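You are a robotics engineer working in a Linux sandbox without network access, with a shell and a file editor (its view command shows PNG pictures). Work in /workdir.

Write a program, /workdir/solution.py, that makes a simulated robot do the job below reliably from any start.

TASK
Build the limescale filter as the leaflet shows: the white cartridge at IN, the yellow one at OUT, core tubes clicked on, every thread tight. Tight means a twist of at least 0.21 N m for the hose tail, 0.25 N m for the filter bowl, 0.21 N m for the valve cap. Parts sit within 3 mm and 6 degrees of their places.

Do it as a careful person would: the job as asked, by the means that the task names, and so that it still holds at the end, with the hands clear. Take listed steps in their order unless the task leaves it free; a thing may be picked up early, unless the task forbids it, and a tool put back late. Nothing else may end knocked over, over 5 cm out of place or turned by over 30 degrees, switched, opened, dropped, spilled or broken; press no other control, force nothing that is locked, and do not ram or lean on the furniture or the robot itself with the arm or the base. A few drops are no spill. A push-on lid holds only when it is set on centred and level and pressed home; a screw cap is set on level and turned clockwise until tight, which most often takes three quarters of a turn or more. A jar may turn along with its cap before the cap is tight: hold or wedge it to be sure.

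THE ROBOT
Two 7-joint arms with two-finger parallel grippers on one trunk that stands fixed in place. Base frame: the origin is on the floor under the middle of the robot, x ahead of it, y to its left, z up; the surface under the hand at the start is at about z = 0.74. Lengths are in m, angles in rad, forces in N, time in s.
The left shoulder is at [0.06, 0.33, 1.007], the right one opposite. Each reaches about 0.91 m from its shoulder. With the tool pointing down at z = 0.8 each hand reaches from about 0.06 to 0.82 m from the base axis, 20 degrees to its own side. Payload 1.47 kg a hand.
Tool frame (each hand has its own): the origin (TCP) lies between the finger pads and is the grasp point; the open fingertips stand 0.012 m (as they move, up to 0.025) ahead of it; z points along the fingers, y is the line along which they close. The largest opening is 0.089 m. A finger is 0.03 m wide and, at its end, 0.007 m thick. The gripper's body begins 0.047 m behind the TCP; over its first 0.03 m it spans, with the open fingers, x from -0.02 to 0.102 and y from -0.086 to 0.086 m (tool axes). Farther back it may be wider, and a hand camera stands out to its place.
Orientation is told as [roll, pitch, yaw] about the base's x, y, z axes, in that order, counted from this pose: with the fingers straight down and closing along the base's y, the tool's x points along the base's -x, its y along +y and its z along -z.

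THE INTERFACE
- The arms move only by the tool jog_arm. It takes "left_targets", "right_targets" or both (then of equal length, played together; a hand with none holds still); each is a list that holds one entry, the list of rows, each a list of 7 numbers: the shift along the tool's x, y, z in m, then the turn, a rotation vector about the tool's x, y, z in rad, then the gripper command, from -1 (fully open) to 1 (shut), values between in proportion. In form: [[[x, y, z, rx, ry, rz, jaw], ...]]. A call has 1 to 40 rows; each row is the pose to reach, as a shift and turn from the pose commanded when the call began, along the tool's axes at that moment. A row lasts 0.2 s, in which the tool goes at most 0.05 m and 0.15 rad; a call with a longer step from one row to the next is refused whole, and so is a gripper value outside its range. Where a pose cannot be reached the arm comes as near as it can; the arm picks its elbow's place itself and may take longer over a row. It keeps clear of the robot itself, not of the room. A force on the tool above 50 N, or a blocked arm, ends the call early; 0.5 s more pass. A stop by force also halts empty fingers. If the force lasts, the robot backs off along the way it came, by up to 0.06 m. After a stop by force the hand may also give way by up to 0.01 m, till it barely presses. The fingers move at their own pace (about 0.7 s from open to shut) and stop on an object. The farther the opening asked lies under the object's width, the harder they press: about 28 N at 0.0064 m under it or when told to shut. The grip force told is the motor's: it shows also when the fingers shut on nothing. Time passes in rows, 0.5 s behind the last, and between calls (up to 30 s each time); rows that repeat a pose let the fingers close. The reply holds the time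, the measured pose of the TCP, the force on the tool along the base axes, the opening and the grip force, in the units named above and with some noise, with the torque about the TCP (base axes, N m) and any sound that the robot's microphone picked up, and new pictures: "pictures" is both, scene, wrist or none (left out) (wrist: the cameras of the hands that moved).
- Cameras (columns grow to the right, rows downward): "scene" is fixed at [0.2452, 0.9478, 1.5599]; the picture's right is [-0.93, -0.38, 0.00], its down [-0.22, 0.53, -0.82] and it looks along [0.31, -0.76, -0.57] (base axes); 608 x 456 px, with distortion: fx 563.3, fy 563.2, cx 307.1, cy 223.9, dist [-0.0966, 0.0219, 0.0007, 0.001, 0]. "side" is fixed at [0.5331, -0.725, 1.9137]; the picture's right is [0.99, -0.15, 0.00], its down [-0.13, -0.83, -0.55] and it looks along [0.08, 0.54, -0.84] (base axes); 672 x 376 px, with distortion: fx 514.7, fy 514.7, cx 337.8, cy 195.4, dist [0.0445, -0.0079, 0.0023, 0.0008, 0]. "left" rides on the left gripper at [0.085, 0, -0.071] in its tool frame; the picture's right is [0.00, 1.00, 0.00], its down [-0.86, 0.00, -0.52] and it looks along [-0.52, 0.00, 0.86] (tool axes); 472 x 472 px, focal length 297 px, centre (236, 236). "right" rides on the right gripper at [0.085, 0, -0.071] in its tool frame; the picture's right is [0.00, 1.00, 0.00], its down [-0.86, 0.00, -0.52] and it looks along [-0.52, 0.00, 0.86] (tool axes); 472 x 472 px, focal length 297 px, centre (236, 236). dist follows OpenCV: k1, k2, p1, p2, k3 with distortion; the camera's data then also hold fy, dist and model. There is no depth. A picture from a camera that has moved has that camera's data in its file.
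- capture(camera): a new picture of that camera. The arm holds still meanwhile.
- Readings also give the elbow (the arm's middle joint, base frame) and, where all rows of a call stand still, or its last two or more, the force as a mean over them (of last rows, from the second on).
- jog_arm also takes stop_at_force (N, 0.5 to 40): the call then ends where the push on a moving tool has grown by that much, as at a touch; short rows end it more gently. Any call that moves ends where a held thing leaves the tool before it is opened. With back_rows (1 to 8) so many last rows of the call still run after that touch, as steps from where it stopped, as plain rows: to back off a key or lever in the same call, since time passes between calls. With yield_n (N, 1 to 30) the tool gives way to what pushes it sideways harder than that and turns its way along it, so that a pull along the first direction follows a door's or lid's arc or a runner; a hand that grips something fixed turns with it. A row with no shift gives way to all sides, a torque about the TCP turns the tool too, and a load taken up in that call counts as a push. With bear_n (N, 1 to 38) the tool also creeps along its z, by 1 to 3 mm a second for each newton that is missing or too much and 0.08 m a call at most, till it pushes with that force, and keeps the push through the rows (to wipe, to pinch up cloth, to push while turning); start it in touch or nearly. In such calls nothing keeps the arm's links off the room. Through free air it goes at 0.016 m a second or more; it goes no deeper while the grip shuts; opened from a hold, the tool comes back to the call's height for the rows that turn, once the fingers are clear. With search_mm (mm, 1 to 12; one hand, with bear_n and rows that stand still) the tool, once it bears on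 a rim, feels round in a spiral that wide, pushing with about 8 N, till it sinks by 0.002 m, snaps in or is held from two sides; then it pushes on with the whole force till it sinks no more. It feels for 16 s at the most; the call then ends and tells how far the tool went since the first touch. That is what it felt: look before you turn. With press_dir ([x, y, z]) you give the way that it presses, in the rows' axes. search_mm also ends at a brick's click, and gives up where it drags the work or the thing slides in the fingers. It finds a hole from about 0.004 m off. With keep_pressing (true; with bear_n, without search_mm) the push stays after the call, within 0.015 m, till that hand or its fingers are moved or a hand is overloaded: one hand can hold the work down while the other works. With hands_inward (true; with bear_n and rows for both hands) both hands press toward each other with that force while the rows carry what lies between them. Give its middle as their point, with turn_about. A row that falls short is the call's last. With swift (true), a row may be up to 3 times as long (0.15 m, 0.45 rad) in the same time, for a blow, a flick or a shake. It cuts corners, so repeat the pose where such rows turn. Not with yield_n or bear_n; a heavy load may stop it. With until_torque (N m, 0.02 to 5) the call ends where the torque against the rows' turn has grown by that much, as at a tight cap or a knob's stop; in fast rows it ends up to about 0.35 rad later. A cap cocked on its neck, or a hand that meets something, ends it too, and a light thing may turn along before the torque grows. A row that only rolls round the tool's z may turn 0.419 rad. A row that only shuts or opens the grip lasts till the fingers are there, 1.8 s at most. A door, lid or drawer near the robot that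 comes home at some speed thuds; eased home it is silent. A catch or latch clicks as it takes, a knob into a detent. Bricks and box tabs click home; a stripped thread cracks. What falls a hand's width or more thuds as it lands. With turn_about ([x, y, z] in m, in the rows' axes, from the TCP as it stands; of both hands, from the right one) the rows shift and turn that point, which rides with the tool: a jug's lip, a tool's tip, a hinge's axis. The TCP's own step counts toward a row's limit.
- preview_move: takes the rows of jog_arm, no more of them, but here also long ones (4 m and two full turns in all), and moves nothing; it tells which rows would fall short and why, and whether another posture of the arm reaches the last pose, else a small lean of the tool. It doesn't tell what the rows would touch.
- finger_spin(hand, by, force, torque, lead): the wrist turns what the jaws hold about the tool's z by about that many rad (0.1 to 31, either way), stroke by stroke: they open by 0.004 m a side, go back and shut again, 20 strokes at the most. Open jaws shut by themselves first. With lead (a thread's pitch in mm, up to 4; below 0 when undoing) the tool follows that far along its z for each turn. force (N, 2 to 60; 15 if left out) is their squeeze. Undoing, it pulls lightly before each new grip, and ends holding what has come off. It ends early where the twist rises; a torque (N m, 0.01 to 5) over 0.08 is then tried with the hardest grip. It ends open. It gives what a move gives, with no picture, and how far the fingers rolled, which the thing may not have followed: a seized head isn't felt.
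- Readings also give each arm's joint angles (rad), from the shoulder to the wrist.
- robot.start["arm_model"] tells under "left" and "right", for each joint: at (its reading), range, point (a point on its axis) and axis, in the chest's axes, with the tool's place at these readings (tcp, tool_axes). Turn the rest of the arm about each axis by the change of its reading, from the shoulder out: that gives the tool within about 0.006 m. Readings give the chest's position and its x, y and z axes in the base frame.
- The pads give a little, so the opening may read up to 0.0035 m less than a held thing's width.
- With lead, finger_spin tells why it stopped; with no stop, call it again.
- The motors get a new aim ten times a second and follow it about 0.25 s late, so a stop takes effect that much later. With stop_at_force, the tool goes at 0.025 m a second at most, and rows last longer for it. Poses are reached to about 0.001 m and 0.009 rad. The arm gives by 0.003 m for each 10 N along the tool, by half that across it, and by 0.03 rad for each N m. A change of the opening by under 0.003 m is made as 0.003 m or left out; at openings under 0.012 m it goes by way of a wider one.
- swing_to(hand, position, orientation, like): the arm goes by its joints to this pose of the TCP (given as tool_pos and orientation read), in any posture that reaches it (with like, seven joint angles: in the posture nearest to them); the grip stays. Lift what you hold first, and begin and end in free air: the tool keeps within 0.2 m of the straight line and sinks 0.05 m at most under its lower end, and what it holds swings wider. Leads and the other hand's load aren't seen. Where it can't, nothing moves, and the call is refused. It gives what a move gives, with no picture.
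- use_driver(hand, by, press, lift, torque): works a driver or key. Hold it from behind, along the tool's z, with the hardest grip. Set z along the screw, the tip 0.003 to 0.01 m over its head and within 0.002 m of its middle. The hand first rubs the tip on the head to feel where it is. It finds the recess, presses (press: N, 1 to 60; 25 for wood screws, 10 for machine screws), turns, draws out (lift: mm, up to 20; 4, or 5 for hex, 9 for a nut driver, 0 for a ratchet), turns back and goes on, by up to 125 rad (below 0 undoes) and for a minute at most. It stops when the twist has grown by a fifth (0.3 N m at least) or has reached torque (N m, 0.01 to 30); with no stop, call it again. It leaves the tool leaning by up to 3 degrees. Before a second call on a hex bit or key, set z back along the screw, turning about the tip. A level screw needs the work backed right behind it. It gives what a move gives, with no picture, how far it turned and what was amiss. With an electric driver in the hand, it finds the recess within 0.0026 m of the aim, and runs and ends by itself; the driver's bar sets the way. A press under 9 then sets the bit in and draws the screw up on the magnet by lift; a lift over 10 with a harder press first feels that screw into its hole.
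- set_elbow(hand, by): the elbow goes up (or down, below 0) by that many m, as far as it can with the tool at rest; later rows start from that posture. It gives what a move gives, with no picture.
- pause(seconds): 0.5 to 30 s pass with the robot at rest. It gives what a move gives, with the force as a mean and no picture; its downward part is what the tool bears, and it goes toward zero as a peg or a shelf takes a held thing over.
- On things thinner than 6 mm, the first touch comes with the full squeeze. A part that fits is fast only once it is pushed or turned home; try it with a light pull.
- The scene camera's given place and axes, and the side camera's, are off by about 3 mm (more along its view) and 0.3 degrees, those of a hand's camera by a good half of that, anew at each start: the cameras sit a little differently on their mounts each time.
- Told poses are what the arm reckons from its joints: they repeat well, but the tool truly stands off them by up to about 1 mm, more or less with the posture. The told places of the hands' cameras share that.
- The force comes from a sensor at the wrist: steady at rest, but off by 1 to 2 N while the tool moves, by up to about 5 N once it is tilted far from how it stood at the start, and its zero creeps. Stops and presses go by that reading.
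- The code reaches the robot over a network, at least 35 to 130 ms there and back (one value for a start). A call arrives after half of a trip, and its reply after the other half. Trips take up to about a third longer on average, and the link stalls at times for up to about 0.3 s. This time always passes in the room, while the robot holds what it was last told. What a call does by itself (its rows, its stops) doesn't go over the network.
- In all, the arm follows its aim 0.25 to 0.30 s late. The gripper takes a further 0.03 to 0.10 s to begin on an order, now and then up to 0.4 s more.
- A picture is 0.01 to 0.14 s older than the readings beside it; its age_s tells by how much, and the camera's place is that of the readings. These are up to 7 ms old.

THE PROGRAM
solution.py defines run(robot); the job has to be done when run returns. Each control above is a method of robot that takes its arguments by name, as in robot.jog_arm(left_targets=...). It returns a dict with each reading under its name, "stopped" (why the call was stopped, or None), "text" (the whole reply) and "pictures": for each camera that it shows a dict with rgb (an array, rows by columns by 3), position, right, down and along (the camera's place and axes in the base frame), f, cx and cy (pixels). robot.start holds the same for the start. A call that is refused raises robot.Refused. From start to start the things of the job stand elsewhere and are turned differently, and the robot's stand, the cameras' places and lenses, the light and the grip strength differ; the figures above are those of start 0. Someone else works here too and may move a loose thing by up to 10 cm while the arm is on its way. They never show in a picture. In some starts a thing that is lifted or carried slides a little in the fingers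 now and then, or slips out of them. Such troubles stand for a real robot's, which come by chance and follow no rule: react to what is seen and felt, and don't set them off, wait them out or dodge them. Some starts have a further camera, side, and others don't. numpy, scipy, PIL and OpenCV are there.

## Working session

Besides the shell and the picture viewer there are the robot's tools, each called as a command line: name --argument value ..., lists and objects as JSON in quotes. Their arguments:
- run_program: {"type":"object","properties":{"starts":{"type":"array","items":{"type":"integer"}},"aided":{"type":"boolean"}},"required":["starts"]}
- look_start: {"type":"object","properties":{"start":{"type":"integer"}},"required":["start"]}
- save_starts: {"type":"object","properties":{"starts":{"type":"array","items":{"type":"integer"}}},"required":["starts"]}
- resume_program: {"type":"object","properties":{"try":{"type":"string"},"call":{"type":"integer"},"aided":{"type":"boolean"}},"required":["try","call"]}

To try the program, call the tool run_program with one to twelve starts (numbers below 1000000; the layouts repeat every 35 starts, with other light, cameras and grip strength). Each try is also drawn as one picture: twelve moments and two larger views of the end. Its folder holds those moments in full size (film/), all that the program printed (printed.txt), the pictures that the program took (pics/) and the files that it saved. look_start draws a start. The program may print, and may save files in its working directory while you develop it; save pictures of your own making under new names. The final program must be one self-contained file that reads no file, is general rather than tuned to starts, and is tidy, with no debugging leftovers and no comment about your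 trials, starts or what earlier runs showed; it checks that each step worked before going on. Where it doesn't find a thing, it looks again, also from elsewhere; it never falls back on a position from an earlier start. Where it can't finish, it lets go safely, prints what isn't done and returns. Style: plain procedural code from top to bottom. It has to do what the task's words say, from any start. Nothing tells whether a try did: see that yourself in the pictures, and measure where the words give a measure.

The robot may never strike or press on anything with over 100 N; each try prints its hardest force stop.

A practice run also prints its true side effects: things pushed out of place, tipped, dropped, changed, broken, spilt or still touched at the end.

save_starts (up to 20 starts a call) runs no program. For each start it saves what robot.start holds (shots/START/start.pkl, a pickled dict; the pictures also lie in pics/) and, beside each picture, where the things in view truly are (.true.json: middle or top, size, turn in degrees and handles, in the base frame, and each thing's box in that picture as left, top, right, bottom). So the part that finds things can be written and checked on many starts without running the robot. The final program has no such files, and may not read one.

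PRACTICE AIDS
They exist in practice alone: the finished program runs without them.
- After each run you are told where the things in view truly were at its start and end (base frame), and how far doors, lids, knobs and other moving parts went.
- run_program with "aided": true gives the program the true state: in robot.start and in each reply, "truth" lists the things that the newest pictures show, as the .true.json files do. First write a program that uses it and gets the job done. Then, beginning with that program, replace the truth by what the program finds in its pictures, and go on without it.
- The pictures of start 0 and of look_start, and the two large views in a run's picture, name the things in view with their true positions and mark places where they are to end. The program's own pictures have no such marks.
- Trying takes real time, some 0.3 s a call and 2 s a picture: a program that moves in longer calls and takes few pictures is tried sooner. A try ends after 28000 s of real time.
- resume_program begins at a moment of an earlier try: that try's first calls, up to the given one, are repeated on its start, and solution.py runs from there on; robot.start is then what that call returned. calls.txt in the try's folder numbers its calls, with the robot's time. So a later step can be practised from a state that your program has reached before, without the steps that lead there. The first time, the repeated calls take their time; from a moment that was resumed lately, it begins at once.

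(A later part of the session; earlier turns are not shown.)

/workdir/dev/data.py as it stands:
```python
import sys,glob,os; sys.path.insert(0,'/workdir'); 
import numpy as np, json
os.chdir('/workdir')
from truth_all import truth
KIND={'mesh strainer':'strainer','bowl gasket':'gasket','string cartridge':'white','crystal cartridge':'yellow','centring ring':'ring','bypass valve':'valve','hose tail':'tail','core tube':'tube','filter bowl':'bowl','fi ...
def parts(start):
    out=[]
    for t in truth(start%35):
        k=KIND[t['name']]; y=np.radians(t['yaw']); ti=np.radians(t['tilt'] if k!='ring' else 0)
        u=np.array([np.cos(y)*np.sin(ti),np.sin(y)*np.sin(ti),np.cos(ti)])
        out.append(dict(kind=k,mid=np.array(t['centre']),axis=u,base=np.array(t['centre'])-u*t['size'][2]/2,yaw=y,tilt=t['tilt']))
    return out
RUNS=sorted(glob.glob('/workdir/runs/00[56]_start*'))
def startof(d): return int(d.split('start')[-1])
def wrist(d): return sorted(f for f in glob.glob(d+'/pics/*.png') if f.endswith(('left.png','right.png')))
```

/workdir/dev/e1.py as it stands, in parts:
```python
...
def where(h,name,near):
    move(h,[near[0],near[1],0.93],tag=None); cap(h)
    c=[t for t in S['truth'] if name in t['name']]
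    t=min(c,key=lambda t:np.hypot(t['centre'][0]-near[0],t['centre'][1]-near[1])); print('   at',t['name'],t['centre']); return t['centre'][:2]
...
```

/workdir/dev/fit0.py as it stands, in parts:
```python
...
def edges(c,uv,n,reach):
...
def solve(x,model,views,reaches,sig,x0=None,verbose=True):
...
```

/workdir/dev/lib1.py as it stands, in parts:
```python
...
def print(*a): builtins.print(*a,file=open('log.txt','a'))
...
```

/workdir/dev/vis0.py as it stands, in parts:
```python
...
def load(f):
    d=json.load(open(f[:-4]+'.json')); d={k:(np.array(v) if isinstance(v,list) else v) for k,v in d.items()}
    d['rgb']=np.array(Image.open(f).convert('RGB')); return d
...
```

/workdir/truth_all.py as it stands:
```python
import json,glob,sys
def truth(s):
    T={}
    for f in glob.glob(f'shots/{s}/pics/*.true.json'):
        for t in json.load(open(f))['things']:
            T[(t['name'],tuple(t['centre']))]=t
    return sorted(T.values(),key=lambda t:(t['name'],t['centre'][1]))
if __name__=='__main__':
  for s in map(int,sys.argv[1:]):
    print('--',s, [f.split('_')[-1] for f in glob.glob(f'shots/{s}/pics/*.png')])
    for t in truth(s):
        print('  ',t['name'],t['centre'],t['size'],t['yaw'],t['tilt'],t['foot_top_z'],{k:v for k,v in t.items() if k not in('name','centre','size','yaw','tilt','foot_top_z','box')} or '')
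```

```bash
mkdir -p /workdir/src; cd /workdir; cat > src/a_head.py <<'E'
"""Builds the limescale filter as its leaflet shows.

The hand cameras find the head and the parts by colour and outline. Parts that lie, lean or are out of
reach are first stood up on the bare table. Then each is set on the head in the leaflet's order, and
each step is checked by sight and by feel. Units are m, rad, N and N m, in the robot's base frame.
"""
from itertools import product
from types import SimpleNamespace

import cv2
import numpy as np
from scipy import ndimage
from scipy.spatial.transform import Rotation

# ---------------------------------------------------------------- the work

TABLE, MAT, BLOCK = 0.740, 0.747, 0.781  # heights of the table, the mat and the head's top

# Each part as stacked cylinders: radius, bottom, top, colour. The first one is the easiest to see.
SHAPE = {
    'valve': [(0.0059, 0, 0.024, 'red')],
    'strainer': [(0.008, 0.018, 0.023, 'warm'), (0.0077, 0, 0.018, 'grey')],
    'cap': [(0.014, 0, 0.025, 'white')],
    'tail': [(0.0156, 0, 0.0244, 'warm'), (0.0059, 0.0244, 0.049, 'warm')],
    'gasket': [(0.028, 0, 0.004, 'red')],
    'tube': [(0.007, 0, 0.075, 'white')],
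    'white cartridge': [(0.0173, 0, 0.064, 'white')],
    'yellow cartridge': [(0.0173, 0, 0.064, 'warm')],
    'ring': [(0.020, 0, 0.012, 'green')],
    'bowl': [(0.026, 0.014, 0.079, 'glass'), (0.0275, 0, 0.014, 'blue')],
}
BORE = {'gasket': 0.02245, 'ring': 0.00745, 'white cartridge': 0.0073, 'yellow cartridge': 0.0073}
LENGTH = {kind: max(solid[2] for solid in shape) for kind, shape in SHAPE.items()}
RADIUS = {kind: max(solid[0] for solid in shape) for kind, shape in SHAPE.items()}

# The head's sockets, with x from IN to OUT: x, y, outer radius, inner radius, height of the rim.
SOCKET = {
    'IN port': (-0.1176, 0, 0.0124, 0.00824, 0.792),
    'OUT port': (0.1176, 0, 0.0124, 0.00824, 0.792),
    'valve port': (0, -0.0298, 0.01025, 0.00635, 0.792),
    'IN neck': (-0.0519, 0, 0.0218, 0.018, 0.7965),
    'OUT neck': (0.0519, 0, 0.0218, 0.018, 0.7965),
}
BLOCK_SIDES = (-0.137, 0.137, -0.0455, 0.0375)
PLATE_SIDES = (-0.145, 0.145, -0.058, 0.050)

# The leaflet's steps.
STEPS = [
    ('valve', 'valve port'), ('strainer', 'IN port'), ('strainer', 'OUT port'),
    ('cap', 'valve port'), ('tail', 'IN port'), ('tail', 'OUT port'),
    ('gasket', 'IN neck'), ('gasket', 'OUT neck'), ('tube', 'IN neck'), ('tube', 'OUT neck'),
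    ('white cartridge', 'IN neck'), ('yellow cartridge', 'OUT neck'),
    ('ring', 'IN neck'), ('ring', 'OUT neck'), ('bowl', 'IN neck'), ('bowl', 'OUT neck'),
]

# ---------------------------------------------------------------- the robot

SIDE = {'left': 1, 'right': -1}
WIDEST = 0.089
UP = np.array([0.0, 0.0, 1.0])
FINGERS_DOWN = np.diag([-1.0, 1.0, -1.0])

# The top view in which things are searched for and the way is planned: corner, cell size, cells.
CORNER, CELL, GRID = np.array([0.2, -0.62]), 0.002, (380, 680)

# What the program knows: the robot's last reply, its cameras, and where things are.
now = SimpleNamespace()


class Trouble(Exception):
    """A step did not go as it should."""


# ---------------------------------------------------------------- geometry


def unit(vector):
    return vector / (np.linalg.norm(vector, axis=-1, keepdims=True) + 1e-12)


def turn(rotation_vector):
    return cv2.Rodrigues(np.asarray(rotation_vector, float))[0]


def ramp(value, low, high):
    return np.clip((value - low) / (high - low), 0, 1)


def direction(yaw, tilt):
    return np.array([np.cos(yaw) * np.sin(tilt), np.sin(yaw) * np.sin(tilt), np.cos(tilt)])


def tilt_of(axis):
    return float(np.arccos(np.clip(axis[2], -1, 1)))


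def across(axis):
    """Two unit vectors square to the axis and to each other; the first is level."""
    x, y, z = axis
    level = np.hypot(x, y)
    c, s = (x / level, y / level) if level > 1e-6 else (1.0, 0.0)
    return np.array([[-s, c, 0.0], [-z * c, -z * s, level]])


def spokes(count):
    angles = np.arange(count) * 2 * np.pi / count
    return np.column_stack([np.cos(angles), np.sin(angles)])


SPOKES = spokes(16)


def new_part(kind, middle, axis=UP):
    """A part by its middle and the direction from its foot to its top."""
    return SimpleNamespace(kind=kind, middle=np.array(middle, float), axis=unit(np.array(axis, float)))


def foot_of(part):
    return part.middle - part.axis * LENGTH[part.kind] / 2


def rims(part):
    """The points of both rims of each of the part's cylinders."""
    around, foot = SPOKES @ across(part.axis), foot_of(part)
    return np.array([np.vstack([foot + low * part.axis + radius * around, foot + high * part.axis + radius * around])
                     for radius, low, high, _ in SHAPE[part.kind]])


def on_head(points, head):
    """Takes points from the head's own frame to the base frame. A head is x, y and yaw."""
    return np.asarray(points, float) @ turn(head[2] * UP).T + [head[0], head[1], 0]


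def box(xs, ys, zs):
    return np.array(list(product(xs, ys, zs)), float)


def head_solids(head):
    """The head as convex solids, each a set of points."""
    solids = [box(PLATE_SIDES[:2], PLATE_SIDES[2:], [MAT, MAT + 0.002]),
              box(BLOCK_SIDES[:2], BLOCK_SIDES[2:], [MAT, BLOCK])]
    for x, y, radius, _, top in SOCKET.values():
        solids.append(np.array([[x + radius * c, y + radius * s, z] for c, s in SPOKES for z in (BLOCK, top)]))
    return [on_head(solid, head) for solid in solids]


def tip_length(gap):
    """How far the fingertips stand ahead of the TCP: they swing forward as they close."""
    return np.sqrt(0.055 ** 2 - (gap / 2 - 0.009) ** 2) - 0.030


def finger_solids(gap):
    """Both fingers and their links in the tool frame, as convex solids."""
    tip, pad = tip_length(gap), gap / 2
    finger = np.vstack([box([-0.015, 0.015], [pad, pad + 0.007], [tip]),
                        box([-0.015, 0.015], [pad, pad + 0.014], [tip - 0.010, tip - 0.055])])
    link = np.vstack([box([-0.015, 0.015], [pad, pad + 0.020], [tip - 0.050]),
                      box([-0.015, 0.015], [0.005, pad + 0.042], [-0.060])])
    return [solid * [1, side, 1] for solid in (finger, link) for side in (1, -1)]


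E
cat > src/b_see.py <<'E'
# ---------------------------------------------------------------- pictures


def camera_of(view):
    """The camera's place and axes, corrected for how it sits on its mount."""
    error = now.mount_error[view.hand]
    return view.eye + view.axes @ error[:3], view.axes @ turn(error[3:])


def project(view, points, camera=None):
    eye, axes = camera or camera_of(view)
    local = (points - eye) @ axes
    return view.centre + view.focal * local[..., :2] / np.maximum(local[..., 2:], 0.005)


def fill(image, pixels, value):
    """Paints the convex hull of these pixel positions."""
    corners = np.round(np.clip(pixels, -3000, 3000) * 8).astype(np.int32)
    cv2.fillConvexPoly(image, cv2.convexHull(corners), value, cv2.LINE_8, 3)


def covered(view, solids, margin):
    """The pixels that these solids cover, and those within the margin."""
    image, camera = np.zeros(view.image.shape[:2], np.uint8), camera_of(view)
    for solid in solids:
        if ((solid - camera[0]) @ camera[1][:, 2]).max() > 0.01:
            fill(image, project(view, solid, camera), 1)
    return cv2.dilate(image, np.ones((2 * margin + 1,) * 2, np.uint8)) > 0


def colours(rgb, hand, clear):
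    """For each colour of the job, how much each pixel has it, from 0 to 1."""
    image = cv2.GaussianBlur(rgb.astype(np.float32) / 255, (0, 0), 0.8)
    red, green, blue = cv2.split(image)
    table = (green > 1.03 * red) & (green > 1.1 * blue) & (green < 1.5 * blue) & (green > 0.25)
    if table.sum() > 15000:
        seen = np.median(image[table][::20], axis=0)
        now.balance[hand] = (np.array([0.78, 1.0, 0.81]) * seen[1] / seen).astype(np.float32)
    image = np.minimum(image * now.balance[hand], 1) + 0.02
    hue, saturation, _ = cv2.split(cv2.cvtColor(image, cv2.COLOR_RGB2HSV))
    hue = (hue + 40) % 360 - 40

    def hued(low, high, soft):
        return ramp(hue, low - soft, low + soft) * ramp(hue, high + soft, high - soft)

    leafy = hued(85, 165, 10) * ramp(saturation, 0.08, 0.15)
    plain = ramp(saturation, 0.36, 0.24) * (1 - leafy)
    # Brightness counts against that of the mat nearby; the table is about twice as bright.
    least = image.min(axis=2)
    level, ground = (least / (1 + 0.8 * leafy))[4::8, 4::8], (clear & (saturation < 0.35))[4::8, 4::8]
    level = np.where(ground, level, np.percentile(level[ground], 40) if ground.any() else 0.3)
    level = cv2.blur(ndimage.percentile_filter(level, 35, 15).astype(np.float32), (5, 5))
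    gain = least / cv2.resize(np.clip(level, 0.17, 0.42), least.shape[::-1])
    tint = {
        'red': hued(-22, 14, 4) * ramp(saturation, 0.3, 0.5),
        'warm': hued(16, 66, 5) * ramp(saturation, 0.22, 0.42),
        'green': hued(85, 160, 10) * ramp(saturation, 0.27, 0.36),
        'blue': hued(200, 245, 6) * ramp(saturation, 0.38, 0.52),
        'glass': hued(175, 235, 10) * ramp(saturation, 0.08, 0.16) * ramp(saturation, 0.65, 0.5),
        'white': plain * ramp(gain, 1.3, 1.8),
        'grey': plain * np.maximum(ramp(gain, 1.1, 1.4), ramp(cv2.blur(leafy, (31, 31)), 0.2, 0.4)),
        'mat': plain * ramp(gain, 1.6, 1.3),
    }
    tint['table'] = leafy * (1 - tint['green'])
    return {name: np.asarray(value, np.float32) for name, value in tint.items()}


def make_view(hand, picture, position, rotation, gap):
    """A hand camera's picture with its geometry, its colours and the pixels that the fingers leave clear."""
    left, _, right = np.linalg.svd(np.column_stack([picture['right'], picture['down'], picture['along']]))
    view = SimpleNamespace(hand=hand, eye=np.array(picture['position']), axes=left @ right, focal=picture['f'],
                           centre=np.array([picture['cx'], picture['cy']]) - 0.5,
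                           image=cv2.GaussianBlur(picture['rgb'].astype(np.float32), (0, 0), 0.6))
    view.clear = ~covered(view, [position + solid @ rotation.T for solid in finger_solids(gap)], 5)
    view.clear[-22:] = False
    view.tint = colours(picture['rgb'], hand, view.clear)
    view.free = view.clear.astype(np.uint8)
    return view


def hide(views, solids):
    """Leaves out of the views what these solids cover."""
    for view in views:
        view.free = (view.clear & ~covered(view, solids, 2)).astype(np.uint8)


def from_above(views, colour, height):
    """The share of the views that show the colour at each cell of the grid at this height."""
    total, count = np.zeros(GRID, np.float32), np.zeros(GRID, np.float32)
    for view in views:
        eye, axes = camera_of(view)
        lens = np.array([[view.focal, 0, view.centre[0]], [0, view.focal, view.centre[1]], [0, 0, 1]])
        plane = np.column_stack([[0, CELL, 0], [CELL, 0, 0], np.append(CORNER, height) - eye])
        for target, image in (total, view.tint[colour] * view.free), (count, view.free.astype(np.float32)):
            target += cv2.warpPerspective(image, lens @ axes.T @ plane, GRID[::-1],
                                          flags=cv2.INTER_LINEAR | cv2.WARP_INVERSE_MAP)
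    return total / np.maximum(count, 0.5)


def cells_of(points):
    """Row and column of the grid under each point."""
    cells = np.round((np.asarray(points)[..., :2] - CORNER) / CELL).astype(int)
    return np.clip(cells[..., 0], 0, GRID[0] - 1), np.clip(cells[..., 1], 0, GRID[1] - 1)


def fill_grid(grid, points, value):
    fill(grid, ((points[:, :2] - CORNER) / CELL)[:, ::-1], value)


def disc(radius):
    size = int(round(radius / CELL))
    return cv2.getStructuringElement(cv2.MORPH_ELLIPSE, (2 * size + 1,) * 2)


def climb(score, start, steps, halvings):
    """Pattern search for the values with the best score."""
    best, steps = np.array(start, float), np.array(steps, float)
    top = score(best)
    for _ in range(halvings):
        for _ in range(6):
            before = top
            for index, sign in product(np.flatnonzero(steps), (1, -1)):
                trial = best.copy()
                trial[index] += sign * steps[index]
                value = score(trial)
                if value > top:
                    best, top = trial, value
            if top < before + 0.003:
                break
        steps = steps / 2
    return best, top


# ---------------------------------------------------------------- fitting outlines to edges


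def nearest_edges(view, pixels, normals, reach):
    """Along each normal, the offset in pixels of the likeliest edge, and how clear it is."""
    offsets = np.arange(-reach - 1, reach + 1.01, 0.5)
    spots = (pixels[:, None] + offsets[:, None] * normals[:, None]).astype(np.float32)
    profile = cv2.remap(view.image, spots[..., 0], spots[..., 1], cv2.INTER_CUBIC, borderMode=cv2.BORDER_REPLICATE)
    slope, offsets = np.linalg.norm(profile[:, 2:] - profile[:, :-2], axis=2), offsets[2:-2]
    before, here, after = slope[:, :-2], slope[:, 1:-1], slope[:, 2:]
    merit = ((here >= before) & (here >= after)) * np.minimum(here, 60) * np.exp(-0.85 * (offsets / reach) ** 2)
    best = np.arange(len(pixels)), merit.argmax(axis=1)
    shift = 0.5 * (before - after)[best] / np.minimum((before - 2 * here + after)[best], -1e-6)
    return offsets[best[1]] + 0.5 * np.clip(shift, -1, 1), ramp(here[best], 3, 23) * (merit[best] > 0)


def is_free(view, pixels):
    rows, columns = view.free.shape
    column, row = np.round(np.clip(pixels, 0, [columns - 1, rows - 1])).astype(int).T
    return (view.free[row, column] > 0) & (pixels > 3).all(axis=1) & (pixels < [columns - 4, rows - 4]).all(axis=1)


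def fit_edges(views, outline, spread, reaches):
    """The changes, each about as likely as its spread, that lay an outline on the pictures' edges.

    outline(changes, view) gives pixels, pixels a little further along the outline, and their weights.
    Also returns the share of the outline in view that has an edge on it.
    """
    changes, spread = np.zeros(len(spread)), np.array(spread, float)
    for reach in reaches:
        gaps, slopes, weights, expected = [], [], [], 1e-6
        for view in views:
            pixels, further, weight = outline(changes, view)
            weight = weight * is_free(view, pixels)
            used = weight > 0
            if not used.any():
                continue
            normals = unit(further - pixels)[used, ::-1] * [1, -1]
            gap, clearness = nearest_edges(view, pixels[used], normals, reach)
            moves = [(outline(changes + step, view)[0] - pixels)[used] for step in np.diag(spread * 1e-3)]
            slopes.append((np.array(moves) * normals).sum(axis=2).T / 1e-3)
            gaps.append(gap)
            weights.append(weight[used] * clearness)
            expected += weight.sum()
        if not gaps:
            return changes, 0.0
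        gaps, slopes, weights = np.concatenate(gaps), np.vstack(slopes), np.concatenate(weights)
        step = np.zeros(len(spread))
        for _ in range(6):
            trust = weights / (1 + ((slopes @ step - gaps) / (0.25 * reach + 0.1)) ** 2)
            step = np.linalg.solve((slopes.T * trust) @ slopes + np.eye(len(spread)),
                                   (slopes.T * trust) @ gaps - changes / spread)
        changes = changes + step * spread
    return changes, float(weights[np.abs(slopes @ step - gaps) < 0.8].sum() / expected)


def circle(centre, radius, count=32):
    """Points of a level circle and its direction at each."""
    around = np.column_stack([spokes(count), np.zeros(count)])
    return np.array(centre) + radius * around, around[:, [1, 0, 2]] * [-1, 1, 0]


def line(start, end, count):
    start, end = np.array(start), np.array(end)
    return start + np.linspace(0.08, 0.92, count)[:, None] * (end - start), np.tile(unit(end - start), (count, 1))


def part_outline(part, view, camera):
    """The part's rims and sides in the picture, with no weight where the part itself hides them."""
    foot, shape = foot_of(part), SHAPE[part.kind]
    height = (camera[0] - foot) @ part.axis
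    toward = camera[0] - foot - height * part.axis
    distance = np.linalg.norm(toward) + 1e-9
    frame = np.array([toward / distance, np.cross(part.axis, toward / distance), part.axis])
    pieces = []
    for radius, low, high, _ in shape:
        chamfer = min(0.0005, (high - low) / 8)
        x = min(radius / distance, 1) * radius
        y = np.sqrt(radius ** 2 - x ** 2)
        pieces += [circle([0, 0, z], radius) for z in (low + chamfer, high - chamfer)]
        pieces += [line([x, side * y, low], [x, side * y, high], int((high - low) / 0.002) + 1) for side in (1, -1)]
    if part.kind in BORE:
        pieces += [circle([0, 0, z], BORE[part.kind]) for z in (0, LENGTH[part.kind])]
    points, along = (np.vstack(column) for column in zip(*pieces))
    rays, seen = np.array([distance, 0, height]) - points, np.ones(len(points))
    for radius, low, high, _ in shape:
        a, b = (rays[:, :2] ** 2).sum(axis=1) + 1e-12, (points[:, :2] * rays[:, :2]).sum(axis=1)
        square = b * b - a * ((points[:, :2] ** 2).sum(axis=1) - (radius - 2e-4) ** 2)
        root = np.sqrt(np.maximum(square, 0))
        ends = (np.array([[low + 6e-4], [high - 6e-4]]) - points[:, 2]) / (rays[:, 2] + 1e-12)
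        enter = np.maximum(np.maximum((-b - root) / a, ends.min(axis=0)), 0)
        seen[(square > 0) & (enter < np.minimum((root - b) / a, ends.max(axis=0)))] = 0
    points = foot + points @ frame
    return project(view, points, camera), project(view, points + 1e-4 * along @ frame, camera), seen


def fit_part(part, views, shift_spread, tilt_spread, reaches=(4, 3, 2, 1.5), frame=np.eye(3)):
    """The part, shifted and turned along the frame's axes onto the pictures' edges."""
    cameras = {id(view): camera_of(view) for view in views}

    def moved(changes):
        return new_part(part.kind, part.middle + frame @ changes[:3], turn(frame @ changes[3:]) @ part.axis)

    changes, _ = fit_edges(views, lambda changes, view: part_outline(moved(changes), view, cameras[id(view)]),
                           [*shift_spread, *tilt_spread], reaches)
    return moved(changes)


# ---------------------------------------------------------------- finding the head


def head_edges():
    """The head's rims and top edges in its own frame: points and directions."""
    pieces = []
    for name, (x, y, outer, inner, top) in SOCKET.items():
        pieces += [circle([x, y, top], outer), circle([x, y, top], inner)]
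        if 'neck' in name:
            pieces.append(circle([x, y, 0.791], 0.00316, 12))
    x0, x1, y0, y1 = BLOCK_SIDES
    corners = [[x0, y0], [x1, y0], [x1, y1], [x0, y1], [x0, y0]]
    for start, end, count in zip(corners, corners[1:], (30, 10, 30, 10)):
        pieces.append(line([*start, BLOCK - 0.0024], [*end, BLOCK - 0.0024], count))
    return [np.vstack(column) for column in zip(*pieces)]


HEAD_POINTS, HEAD_ALONG = head_edges()


def head_outline(head, view, camera):
    return (project(view, on_head(HEAD_POINTS, head), camera),
            project(view, on_head(HEAD_POINTS + 1e-4 * HEAD_ALONG, head), camera), np.ones(len(HEAD_POINTS)))


def fit_head(head, views, spread=0.002, reaches=(4, 3, 2, 1.5)):
    """The head laid on the pictures' edges, and the share of its outline that fits."""
    cameras = {id(view): camera_of(view) for view in views}
    changes, share = fit_edges(views, lambda changes, view: head_outline(head + changes, view, cameras[id(view)]),
                               [spread, spread, 6 * spread], reaches)
    return head + changes, share


def fit_mount(head, views):
    """Learns from views of the head how one hand's camera sits on its mount; returns the head."""
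    def outline(changes, view):
        error = now.mount_error[view.hand] + changes[3:]
        return head_outline(head + changes[:3], view, (view.eye + view.axes @ error[:3], view.axes @ turn(error[3:])))

    changes, share = fit_edges(views, outline, [0.003, 0.003, 0.02] + [0.002] * 3 + [0.003] * 3,
                               (8, 6, 5, 4, 3, 3, 2, 2, 1.5))
    now.mount_error[views[0].hand] = now.mount_error[views[0].hand] + changes[3:]
    return head + changes[:3], share


def search_head(views):
    """The blue block with brass ports; the valve port, off its middle line, tells IN from OUT."""
    hide(views, [])
    blue, brass = from_above(views, 'blue', BLOCK), from_above(views, 'warm', 0.790)
    brass = cv2.blur(brass, (9, 9))
    x0, x1, y0, y1 = BLOCK_SIDES
    inside = box(np.linspace(x0 + 0.004, x1 - 0.004, 24), np.linspace(y0 + 0.004, y1 - 0.004, 8), [0])
    outside = np.vstack([box(np.linspace(x0, x1, 24), [y0 - 0.02, y1 + 0.02], [0]),
                         box([x0 - 0.015, x1 + 0.015], np.linspace(y0, y1, 8), [0])])
    ports = [[x, y, 0] for name, (x, y, *_) in SOCKET.items() if 'port' in name]

    def score(head):
        return (blue[cells_of(on_head(inside, head))].mean() - blue[cells_of(on_head(outside, head))].mean()
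                + brass[cells_of(on_head(ports, head))].mean())

    mass = cv2.GaussianBlur(blue, (0, 0), 0.05 / CELL)
    middle = CORNER + CELL * np.array(np.unravel_index(mass.argmax(), GRID))
    found = [climb(score, [*middle, yaw], [0.016, 0.016, 0.16], 5) for yaw in np.arange(12) * np.pi / 6]
    head, value = max(found, key=lambda result: result[1])
    return head if value > 0.6 else None


# ---------------------------------------------------------------- finding the parts


def likeness(part, views):
    """How well the part's colours fill its outline and stop there (1 at best), and in how many views."""
    shape, points = SHAPE[part.kind], rims(part)
    total = count = 0.0
    for view in views:
        camera = camera_of(view)
        pixels = project(view, points, camera)
        band = int(np.clip(0.004 * view.focal / np.linalg.norm(part.middle - camera[0]), 3, 9))
        low = np.maximum(pixels.min(axis=(0, 1)).astype(int) - band, 0)
        high = np.minimum(pixels.max(axis=(0, 1)).astype(int) + band + 2, view.free.shape[::-1])
        if (high - low).min() < 2 * band + 3:
            continue
        window = np.s_[low[1]:high[1], low[0]:high[0]]
        free, label = view.free[window], np.zeros((high - low)[::-1], np.uint8)
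        height = (camera[0] - foot_of(part)) @ part.axis
        for index in sorted(range(len(shape)), key=lambda i: -abs(shape[i][1] + shape[i][2] - 2 * height)):
            fill(label, pixels[index] - low, index + 1)
        if part.kind in BORE and not 0 < height < LENGTH[part.kind]:
            end = foot_of(part) + part.axis * LENGTH[part.kind] * (height > 0)
            hole = project(view, end + BORE[part.kind] * SPOKES @ across(part.axis), camera)
            fill(label, hole - low, 0 if part.kind == 'gasket' else 9)
        around = cv2.dilate(label, np.ones((2 * band + 1,) * 2, np.uint8)) * (label == 0) * free
        area = sum(cv2.contourArea(cv2.convexHull(solid.astype(np.float32))) for solid in pixels)
        value = weights = 0.0
        for index, (_, _, _, colour) in enumerate(shape):
            inside, tint = (label == index + 1) * free, view.tint[colour][window]
            weight = np.sqrt(cv2.countNonZero(inside))
            value += weight * (cv2.mean(tint, inside)[0] - cv2.mean(tint, around)[0])
            weights += weight
        share = min(1.0, np.count_nonzero(label * free) / (0.3 if part.kind == 'gasket' else 0.7) / (area + 1)) ** 2
        total += share * value / (weights + 1e-6)
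        count += share
    return total / (count + 0.1), count


def floor_at(point):
    return float(now.floor[cells_of(point)])


def resting(kind, x, y, yaw, tilt):
    """A part that rests there in this attitude."""
    part = new_part(kind, [x, y, 0], direction(yaw, tilt))
    part.middle[2] = floor_at([x, y]) - rims(part)[..., 2].min()
    if kind == 'gasket' and abs(floor_at([x, y]) - MAT) < 0.001:
        part.middle[2] += 0.008  # it lies on two sticks
    return part


def seeds(kind, views):
    """Places where the views agree on the kind's first colour over about its width."""
    radius, low, high, colour = SHAPE[kind][0]
    inner, outer = disc(radius), disc(radius + 0.008).astype(np.float32)
    pad = (len(outer) - len(inner)) // 2
    inner = np.pad(inner, pad).astype(np.float32)
    if kind == 'gasket':
        hole = disc(BORE[kind] - 0.002)
        inner -= np.pad(hole, (len(inner) - len(hole)) // 2)
    kernel = inner / inner.sum() - (outer - inner) / (outer - inner).sum()
    response = np.maximum(*[cv2.filter2D(from_above(views, colour, MAT + height), -1, kernel)
                            for height in (radius if kind != 'gasket' else 0, (low + high) / 2 + 0.008 * (kind == 'gasket'))])
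    response[now.clutter > 0.03] = 0
    peaks = np.argwhere((response == cv2.dilate(response, disc(max(0.015, radius)))) & (response > 0.12))
    return [CORNER + CELL * peak for peak in sorted(peaks, key=lambda peak: -response[tuple(peak)])[:6]]


def settle(part, views, step, free_height):
    """The pose near the part's that looks most like it, and its likeness."""
    views = [view for view in views if likeness(part, [view])[1] > 0.05]
    yaw, tilt = np.arctan2(part.axis[1], part.axis[0]), tilt_of(part.axis)
    lying = 0.7 < tilt < 2.5

    def score(values):
        return likeness(new_part(part.kind, values[:3], direction(*values[3:])), views)[0]

    best, value = climb(score, [*part.middle, yaw, tilt], [step, step, step * free_height, 0.25 * lying, 0], 3)
    return new_part(part.kind, best[:3], direction(*best[3:])), value


def guesses(kind, place, views):
    """The best standing and lying poses of a part whose first cylinder is seen at this place."""
    _, low, high, _ = SHAPE[kind][0]
    offset = (LENGTH[kind] - low - high) / 2
    families = [[(0, 0)]]
    if len(SHAPE[kind]) > 1:
        families.append([(0, np.pi)])
    if kind not in ('gasket', 'ring'):
        yaws = np.arange(12 if len(SHAPE[kind]) > 1 else 6) * np.pi / 6
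        families.append(list(product(yaws, [np.pi / 2] + [1.92] * (kind == 'tail'))))
    found = []
    for family in families:
        parts = [resting(kind, *(place + offset * direction(*attitude)[:2]), *attitude) for attitude in family]
        ranked = sorted(((likeness(part, views)[0], index) for index, part in enumerate(parts)), reverse=True)
        found += [settle(parts[index], views, 0.004, 0) for value, index in ranked[:2] if value > 0.1]
    return found


def overlap(one, other):
    """Whether two parts would take up the same room."""
    spines = [part.middle + np.linspace(-0.4, 0.4, 7)[:, None] * LENGTH[part.kind] * part.axis for part in (one, other)]
    distance = np.linalg.norm(spines[0][:, None] - spines[1], axis=2).min()
    return distance < max(RADIUS[one.kind], RADIUS[other.kind]) + 0.003


def search_parts(kinds, views, known):
    """Finds parts of the listed kinds, other than the known ones, the clearest first."""
    hide(views, head_solids(now.head) + [solid for part in known for solid in rims(part)])
    candidates = [guess for kind in sorted(set(kinds)) for place in seeds(kind, views)
                  for guess in guesses(kind, place, views)]
    missing, found = list(kinds), []
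    for part, value in sorted(candidates, key=lambda guess: -guess[1]):
        if value > 0.3 and part.kind in missing and not any(overlap(part, other) for other in known + found):
            missing.remove(part.kind)
            found.append(part)
            part.value = value
    now.candidates = candidates
    return found


def map_ground(views):
    """Maps the bare table, the floor's height, and how high the things beside the mat may rise."""
    hide(views, [])
    table, mat = from_above(views, 'table', TABLE), from_above(views, 'mat', MAT)
    now.bare = cv2.morphologyEx((table > 0.6).astype(np.uint8), cv2.MORPH_OPEN, disc(0.006))
    top = np.zeros(GRID, np.uint8)
    cv2.fillConvexPoly(top, cv2.convexHull(cv2.findNonZero(now.bare)), 1)
    dark = cv2.morphologyEx(((mat > 0.5) & (top > 0)).astype(np.uint8), cv2.MORPH_OPEN, disc(0.004))
    labels, _ = ndimage.label(dark)
    board = labels == np.bincount(labels[labels > 0]).argmax()
    corners = cv2.boxPoints(cv2.minAreaRect(cv2.findNonZero(board.astype(np.uint8))))
    board = np.zeros(GRID, np.uint8)
    fill(board, corners, 1)
    board = cv2.dilate(board, disc(0.004))
    now.floor = np.where(board, MAT, TABLE)
    now.bare[board > 0] = 0
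    unknown = cv2.morphologyEx(top * (1 - board) * (1 - now.bare), cv2.MORPH_OPEN, disc(0.03))
    now.clutter = ndimage.distance_transform_edt(1 - (top - unknown)) * CELL * unknown


E
cat > dev/off.py <<'E'
import sys,time; sys.path.insert(0,'/workdir/dev')
from data import *; from vis0 import load; from PIL import Image
import glob as _g
SRC=''.join(open(f).read() for f in sorted(_g.glob('/workdir/src/*.py')))
exec(compile(SRC,'sol','exec'))
CT=np.array([0.085,0,-0.071]); _a=np.array([[0,1,0],[-0.857,0,-0.515],[-0.515,0,0.857]]).T
def reset():
    now.mount_error={h:np.zeros(6) for h in SIDE}; now.balance={h:np.ones(3,np.float32) for h in SIDE}
def oview(f,gap=0.089):
    c=load(f); A=np.column_stack([c['right'],c['down'],c['along']]); R=A@_a.T
    v=make_view('left' if 'left' in f else 'right',c,c['position']-R@CT,R,gap); v.name=f; v.rgb=c['rgb']; return v
COL=dict(table=(0,70,0),mat=(50,50,50),grey=(130,130,130),white=(255,255,255),glass=(0,200,220),red=(255,0,0),warm=(255,170,0),green=(0,255,0),blue=(0,0,255))
def paint(v):
    o=np.zeros((472,472,3),np.float32)
    for k,c in COL.items(): o=o*(1-v.tint[k][...,None])+v.tint[k][...,None]*np.array(c)
    o[v.free==0]=o[v.free==0]*0.5+np.array([100,0,100])
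    return np.clip(o,0,255).astype(np.uint8)
def sheet(ims,cols,scale=1,out='/workdir/pics/m.png'):
    ims=list(ims)
    while len(ims)%cols: ims.append(ims[0]*0)
    M=np.vstack([np.hstack(ims[i:i+cols]) for i in range(0,len(ims),cols)]); Image.fromarray(M).resize((int(M.shape[1]*scale),int(M.shape[0]*scale)),Image.LANCZOS).save(out)
E
cat > dev/t1.py <<'E'
from off import *
ims=[]
for a in sys.argv[1:]:
    r,i=a.split(':'); F=wrist([d for d in RUNS if startof(d)==int(r)][0]); reset(); oview(F[0]);oview(F[1]); t=time.time(); v=oview(F[int(i)]); print(time.time()-t)
    ims.append(np.vstack([v.rgb[::-1,::-1],paint(v)[::-1,::-1]]))
sheet(ims,4,0.85)
E
cd dev; python3 t1.py 40:2 37:3 10:2 47:8 4:3 41:7 43:6 60:9
```

```text
0.06078028678894043
0.06200861930847168
0.050766944885253906
0.03966951370239258
0.04265451431274414
0.04297327995300293
0.052019357681274414
0.05262494087219238
```

View /workdir/pics/m.png

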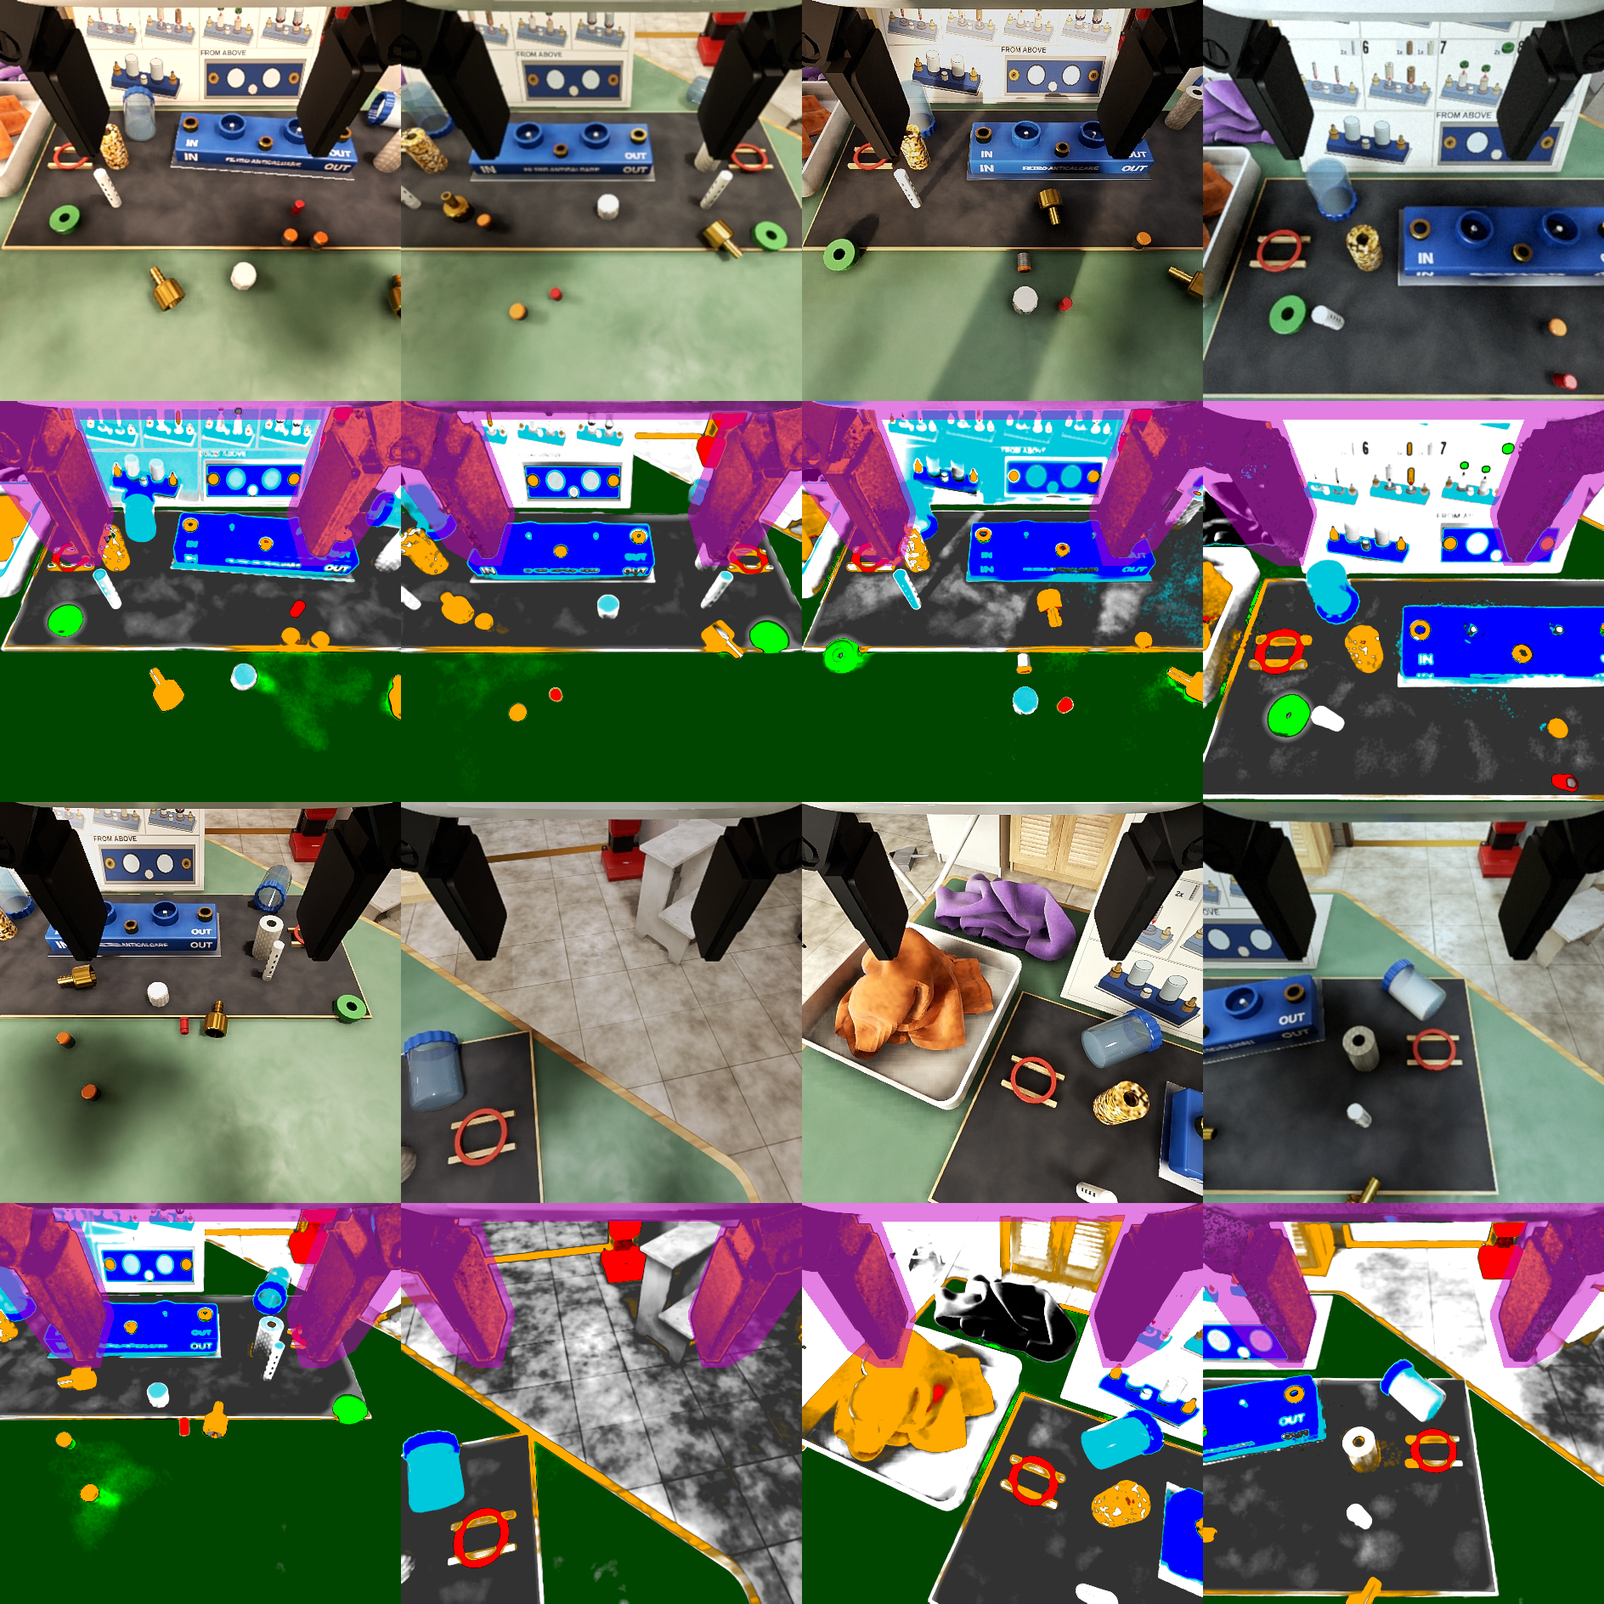

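```bash
cd /workdir; ls runs/017_start2/pics | head -60; grep -n "cap\|gap" runs/017_start2/log.txt | cut -c1-200 | head -30; cat runs/017_start2/pics/005_left.json; head -30 runs/017_start2/calls.txt | cut -c1-200
```

```text
000_left.json
000_left.png
000_right.json
000_right.png
000_scene.json
000_scene.png
000_side.json
000_side.png
004_left.json
004_left.png
009_left.json
009_left.png
013_left.json
013_left.png
017_left.json
017_left.png
022_scene.json
022_scene.png
027_left.json
027_left.png
032_left.json
032_left.png
036_left.json
036_left.png
040_left.json
040_left.png
065_scene.json
065_scene.png
070_left.json
070_left.png
075_left.json
075_left.png
078_left.json
078_left.png
083_left.json
083_left.png
107_scene.json
107_scene.png
112_scene.json
112_scene.png
114_scene.json
114_scene.png
116_scene.json
116_scene.png
119_scene.json
119_scene.png
121_scene.json
121_scene.png
123_scene.json
123_scene.png
1:[4] cap left
3:[7] at valve t 7.8 l [0.4269, -0.0239, 0.7789] [0.001, -0.002, 0.0] F [0.1, 0.0, 0.0] T [0.01, 0.02, 0.0] gap 0.0296 0.0 j7 -2.3 
4:[8] cap left
5:[9] grip t 9.3 l [0.4268, -0.0239, 0.7789] [0.001, -0.002, 0.0] F [-0.1, 0.1, 0.2] T [-0.01, -0.01, 0.0] gap 0.0116 27.7 j7 -2.3 
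6:[11] cap left
7:[15] cap left
8:[18] move t 19.2 l [0.6244, -0.0192, 0.8199] [0.004, -0.002, 0.599] F [0.4, 0.3, 0.5] T [-0.03, 0.0, 0.0] gap 0.0116 27.7 j7 -1.99 stopped in row 11 (left hand): the force on the tool changed by as 
10:[19] cap scene
13:[24] cap left
15:[27] at strainer t 27.4 l [0.5179, 0.0793, 0.7861] [0.0, 0.0, 0.599] F [-0.2, -0.2, 0.0] T [0.03, -0.03, 0.01] gap 0.0348 0.1 j7 -2.047 
16:[28] cap left
17:[29] grip t 29.0 l [0.5183, 0.0793, 0.7873] [-0.002, 0.0, 0.599] F [-0.1, 0.0, 0.7] T [0.0, -0.03, 0.0] gap 0.016 28.3 j7 -2.047 
18:[31] cap left
19:[35] cap left
20:[38] move t 37.4 l [0.6529, 0.0982, 0.833] [0.0, 0.0, 0.599] F [-0.1, 0.2, 0.3] T [-0.02, -0.04, 0.0] gap 0.016 27.9 j7 -2.185 stopped in row 4 (left hand): the force on the tool changed by as much
22:[42] move t 41.2 l [0.6533, 0.0979, 0.8324] [0.0, 0.0, 0.599] F [-0.2, -0.2, 0.0] T [0.05, -0.03, 0.01] gap 0.016 28.5 j7 -2.185 stopped in row 4 (left hand): the force on the tool changed by as mu
24:[46] move t 45.4 l [0.6548, 0.0987, 0.8319] [0.0, -0.002, 0.599] F [-0.7, 1.0, 1.2] T [0.07, -0.06, 0.0] gap 0.016 27.7 j7 -2.185 stopped in row 5 (left hand): the force on the tool changed by as m
26:[50] move t 49.5 l [0.6542, 0.0994, 0.8307] [0.0, 0.0, 0.599] F [-0.3, 0.2, -0.3] T [0.01, -0.04, 0.0] gap 0.016 27.4 j7 -2.185 stopped in row 5 (left hand): the force on the tool changed by as muc
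28:[54] move t 53.5 l [0.6548, 0.0992, 0.8314] [0.0, 0.0, 0.599] F [-0.2, 0.4, 0.2] T [0.04, -0.01, 0.0] gap 0.016 28.2 j7 -2.183 stopped in row 5 (left hand): the force on the tool changed by as much
30:[56] cap scene
34:[61] cap left
36:[64] at tube t 62.5 l [0.5554, 0.1972, 0.8267] [0.0, 0.0, 0.902] F [-0.3, 0.1, 0.0] T [0.01, -0.05, 0.0] gap 0.0348 0.0 j7 -1.997 
37:[65] cap left
38:[66] grip t 63.9 l [0.5554, 0.1971, 0.8269] [0.0, 0.0, 0.902] F [-0.3, 0.3, 0.2] T [-0.03, -0.02, 0.0] gap 0.014 27.9 j7 -1.995 
39:[68] cap left
40:[72] cap left
41:[75] move t 72.4 l [0.6539, 0.0321, 0.873] [0.0, 0.0, 0.902] F [0.2, 0.1, 0.3] T [-0.01, 0.01, 0.01] gap 0.014 27.6 j7 -1.777 stopped in row 4 (left hand): the force on the tool changed by as much 
43:[79] move t 76.3 l [0.6531, 0.0322, 0.8731] [0.0, 0.0, 0.902] F [-0.1, 0.4, 0.3] T [-0.03, -0.01, 0.0] gap 0.014 27.8 j7 -1.777 stopped in row 4 (left hand): the force on the tool changed by as muc
45:[83] move t 80.2 l [0.6547, 0.0336, 0.8719] [-0.002, -0.002, 0.902] F [-0.1, 0.4, 0.4] T [0.01, -0.04, 0.0] gap 0.014 27.6 j7 -1.778 stopped in row 4 (left hand): the force on the tool changed by a
47:[87] move t 84.3 l [0.6544, 0.0336, 0.8716] [0.0, 0.0, 0.903] F [0.1, 0.1, 0.0] T [0.01, -0.01, -0.01] gap 0.014 27.7 j7 -1.778 stopped in row 4 (left hand): the force on the tool changed by as muc
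1 1.8 s jog_arm
2 3.5 s jog_arm
3 4.3 s jog_arm
4 4.4 s capture
5 5.3 s jog_arm
6 6.5 s jog_arm
7 7.8 s jog_arm
8 7.9 s capture
9 9.3 s jog_arm
10 10.8 s jog_arm
11 10.9 s capture
12 12.6 s jog_arm
13 13.8 s jog_arm
14 14.6 s jog_arm
15 14.7 s capture
16 15.6 s jog_arm
17 16.4 s jog_arm
18 19.2 s jog_arm
19 19.3 s capture
20 20.6 s jog_arm
21 21.6 s jog_arm
22 23.0 s jog_arm
23 23.9 s jog_arm
24 24.0 s capture
25 24.9 s jog_arm
26 26.1 s jog_arm
27 27.4 s jog_arm
28 27.5 s capture
29 29.0 s jog_arm
30 30.4 s jog_armcat: runs/017_start2/pics/005_left.json: No such file or directory
```

```bash
cd /workdir/dev; cat ../runs/017_start2/pics/004_left.json; cat > t2.py <<'E'
from off import *
ims=[]; reset()
for f,g in [('017_start2/pics/000_left',.089),('017_start2/pics/009_left',.0296),('017_start2/pics/017_left',.0116),('017_start2/pics/040_left',.016),('017_start2/pics/083_left',.014),('017_start2/pics/000_right',.089)]:
    v=oview('/workdir/runs/'+f+'.png',g); im=(255*(v.rgb/255.)**0.55).astype(np.uint8)
    c=load(v.name); A=np.column_stack([c['right'],c['down'],c['along']]); R=A@_a.T; p=c['position']-R@CT
    im=cv2.resize(im,None,fx=2,fy=2,interpolation=cv2.INTER_CUBIC)
    for s in finger_solids(g):
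        uv=(project(v,p+s@R.T)+0.5)*2; cv2.polylines(im,[cv2.convexHull(uv.astype(np.int32))],True,(255,0,255))
    ims.append(im[::-1,::-1][:620,0:620] if g>.08 else im[::-1,::-1][:620,160:780])
sheet(ims,3)
E
python3 t2.py
```

```text
{"position": [0.3406, -0.0247, 0.999], "right": [0.0004, 1.0, -0.0003], "down": [0.8544, -0.0002, 0.5196], "along": [0.5196, -0.0006, -0.8544], "f": 297.4, "cx": 236.0, "cy": 236.0, "age_s": 0.027}Traceback (most recent call last):
  File "/workdir/dev/t2.py", line 5, in <module>
    c=load(v.name); A=np.column_stack([c['right'],c['down'],c['along']]); R=A@_a.T; p=c['position']-R@CT
                                                                              ^^
NameError: name '_a' is not defined
```

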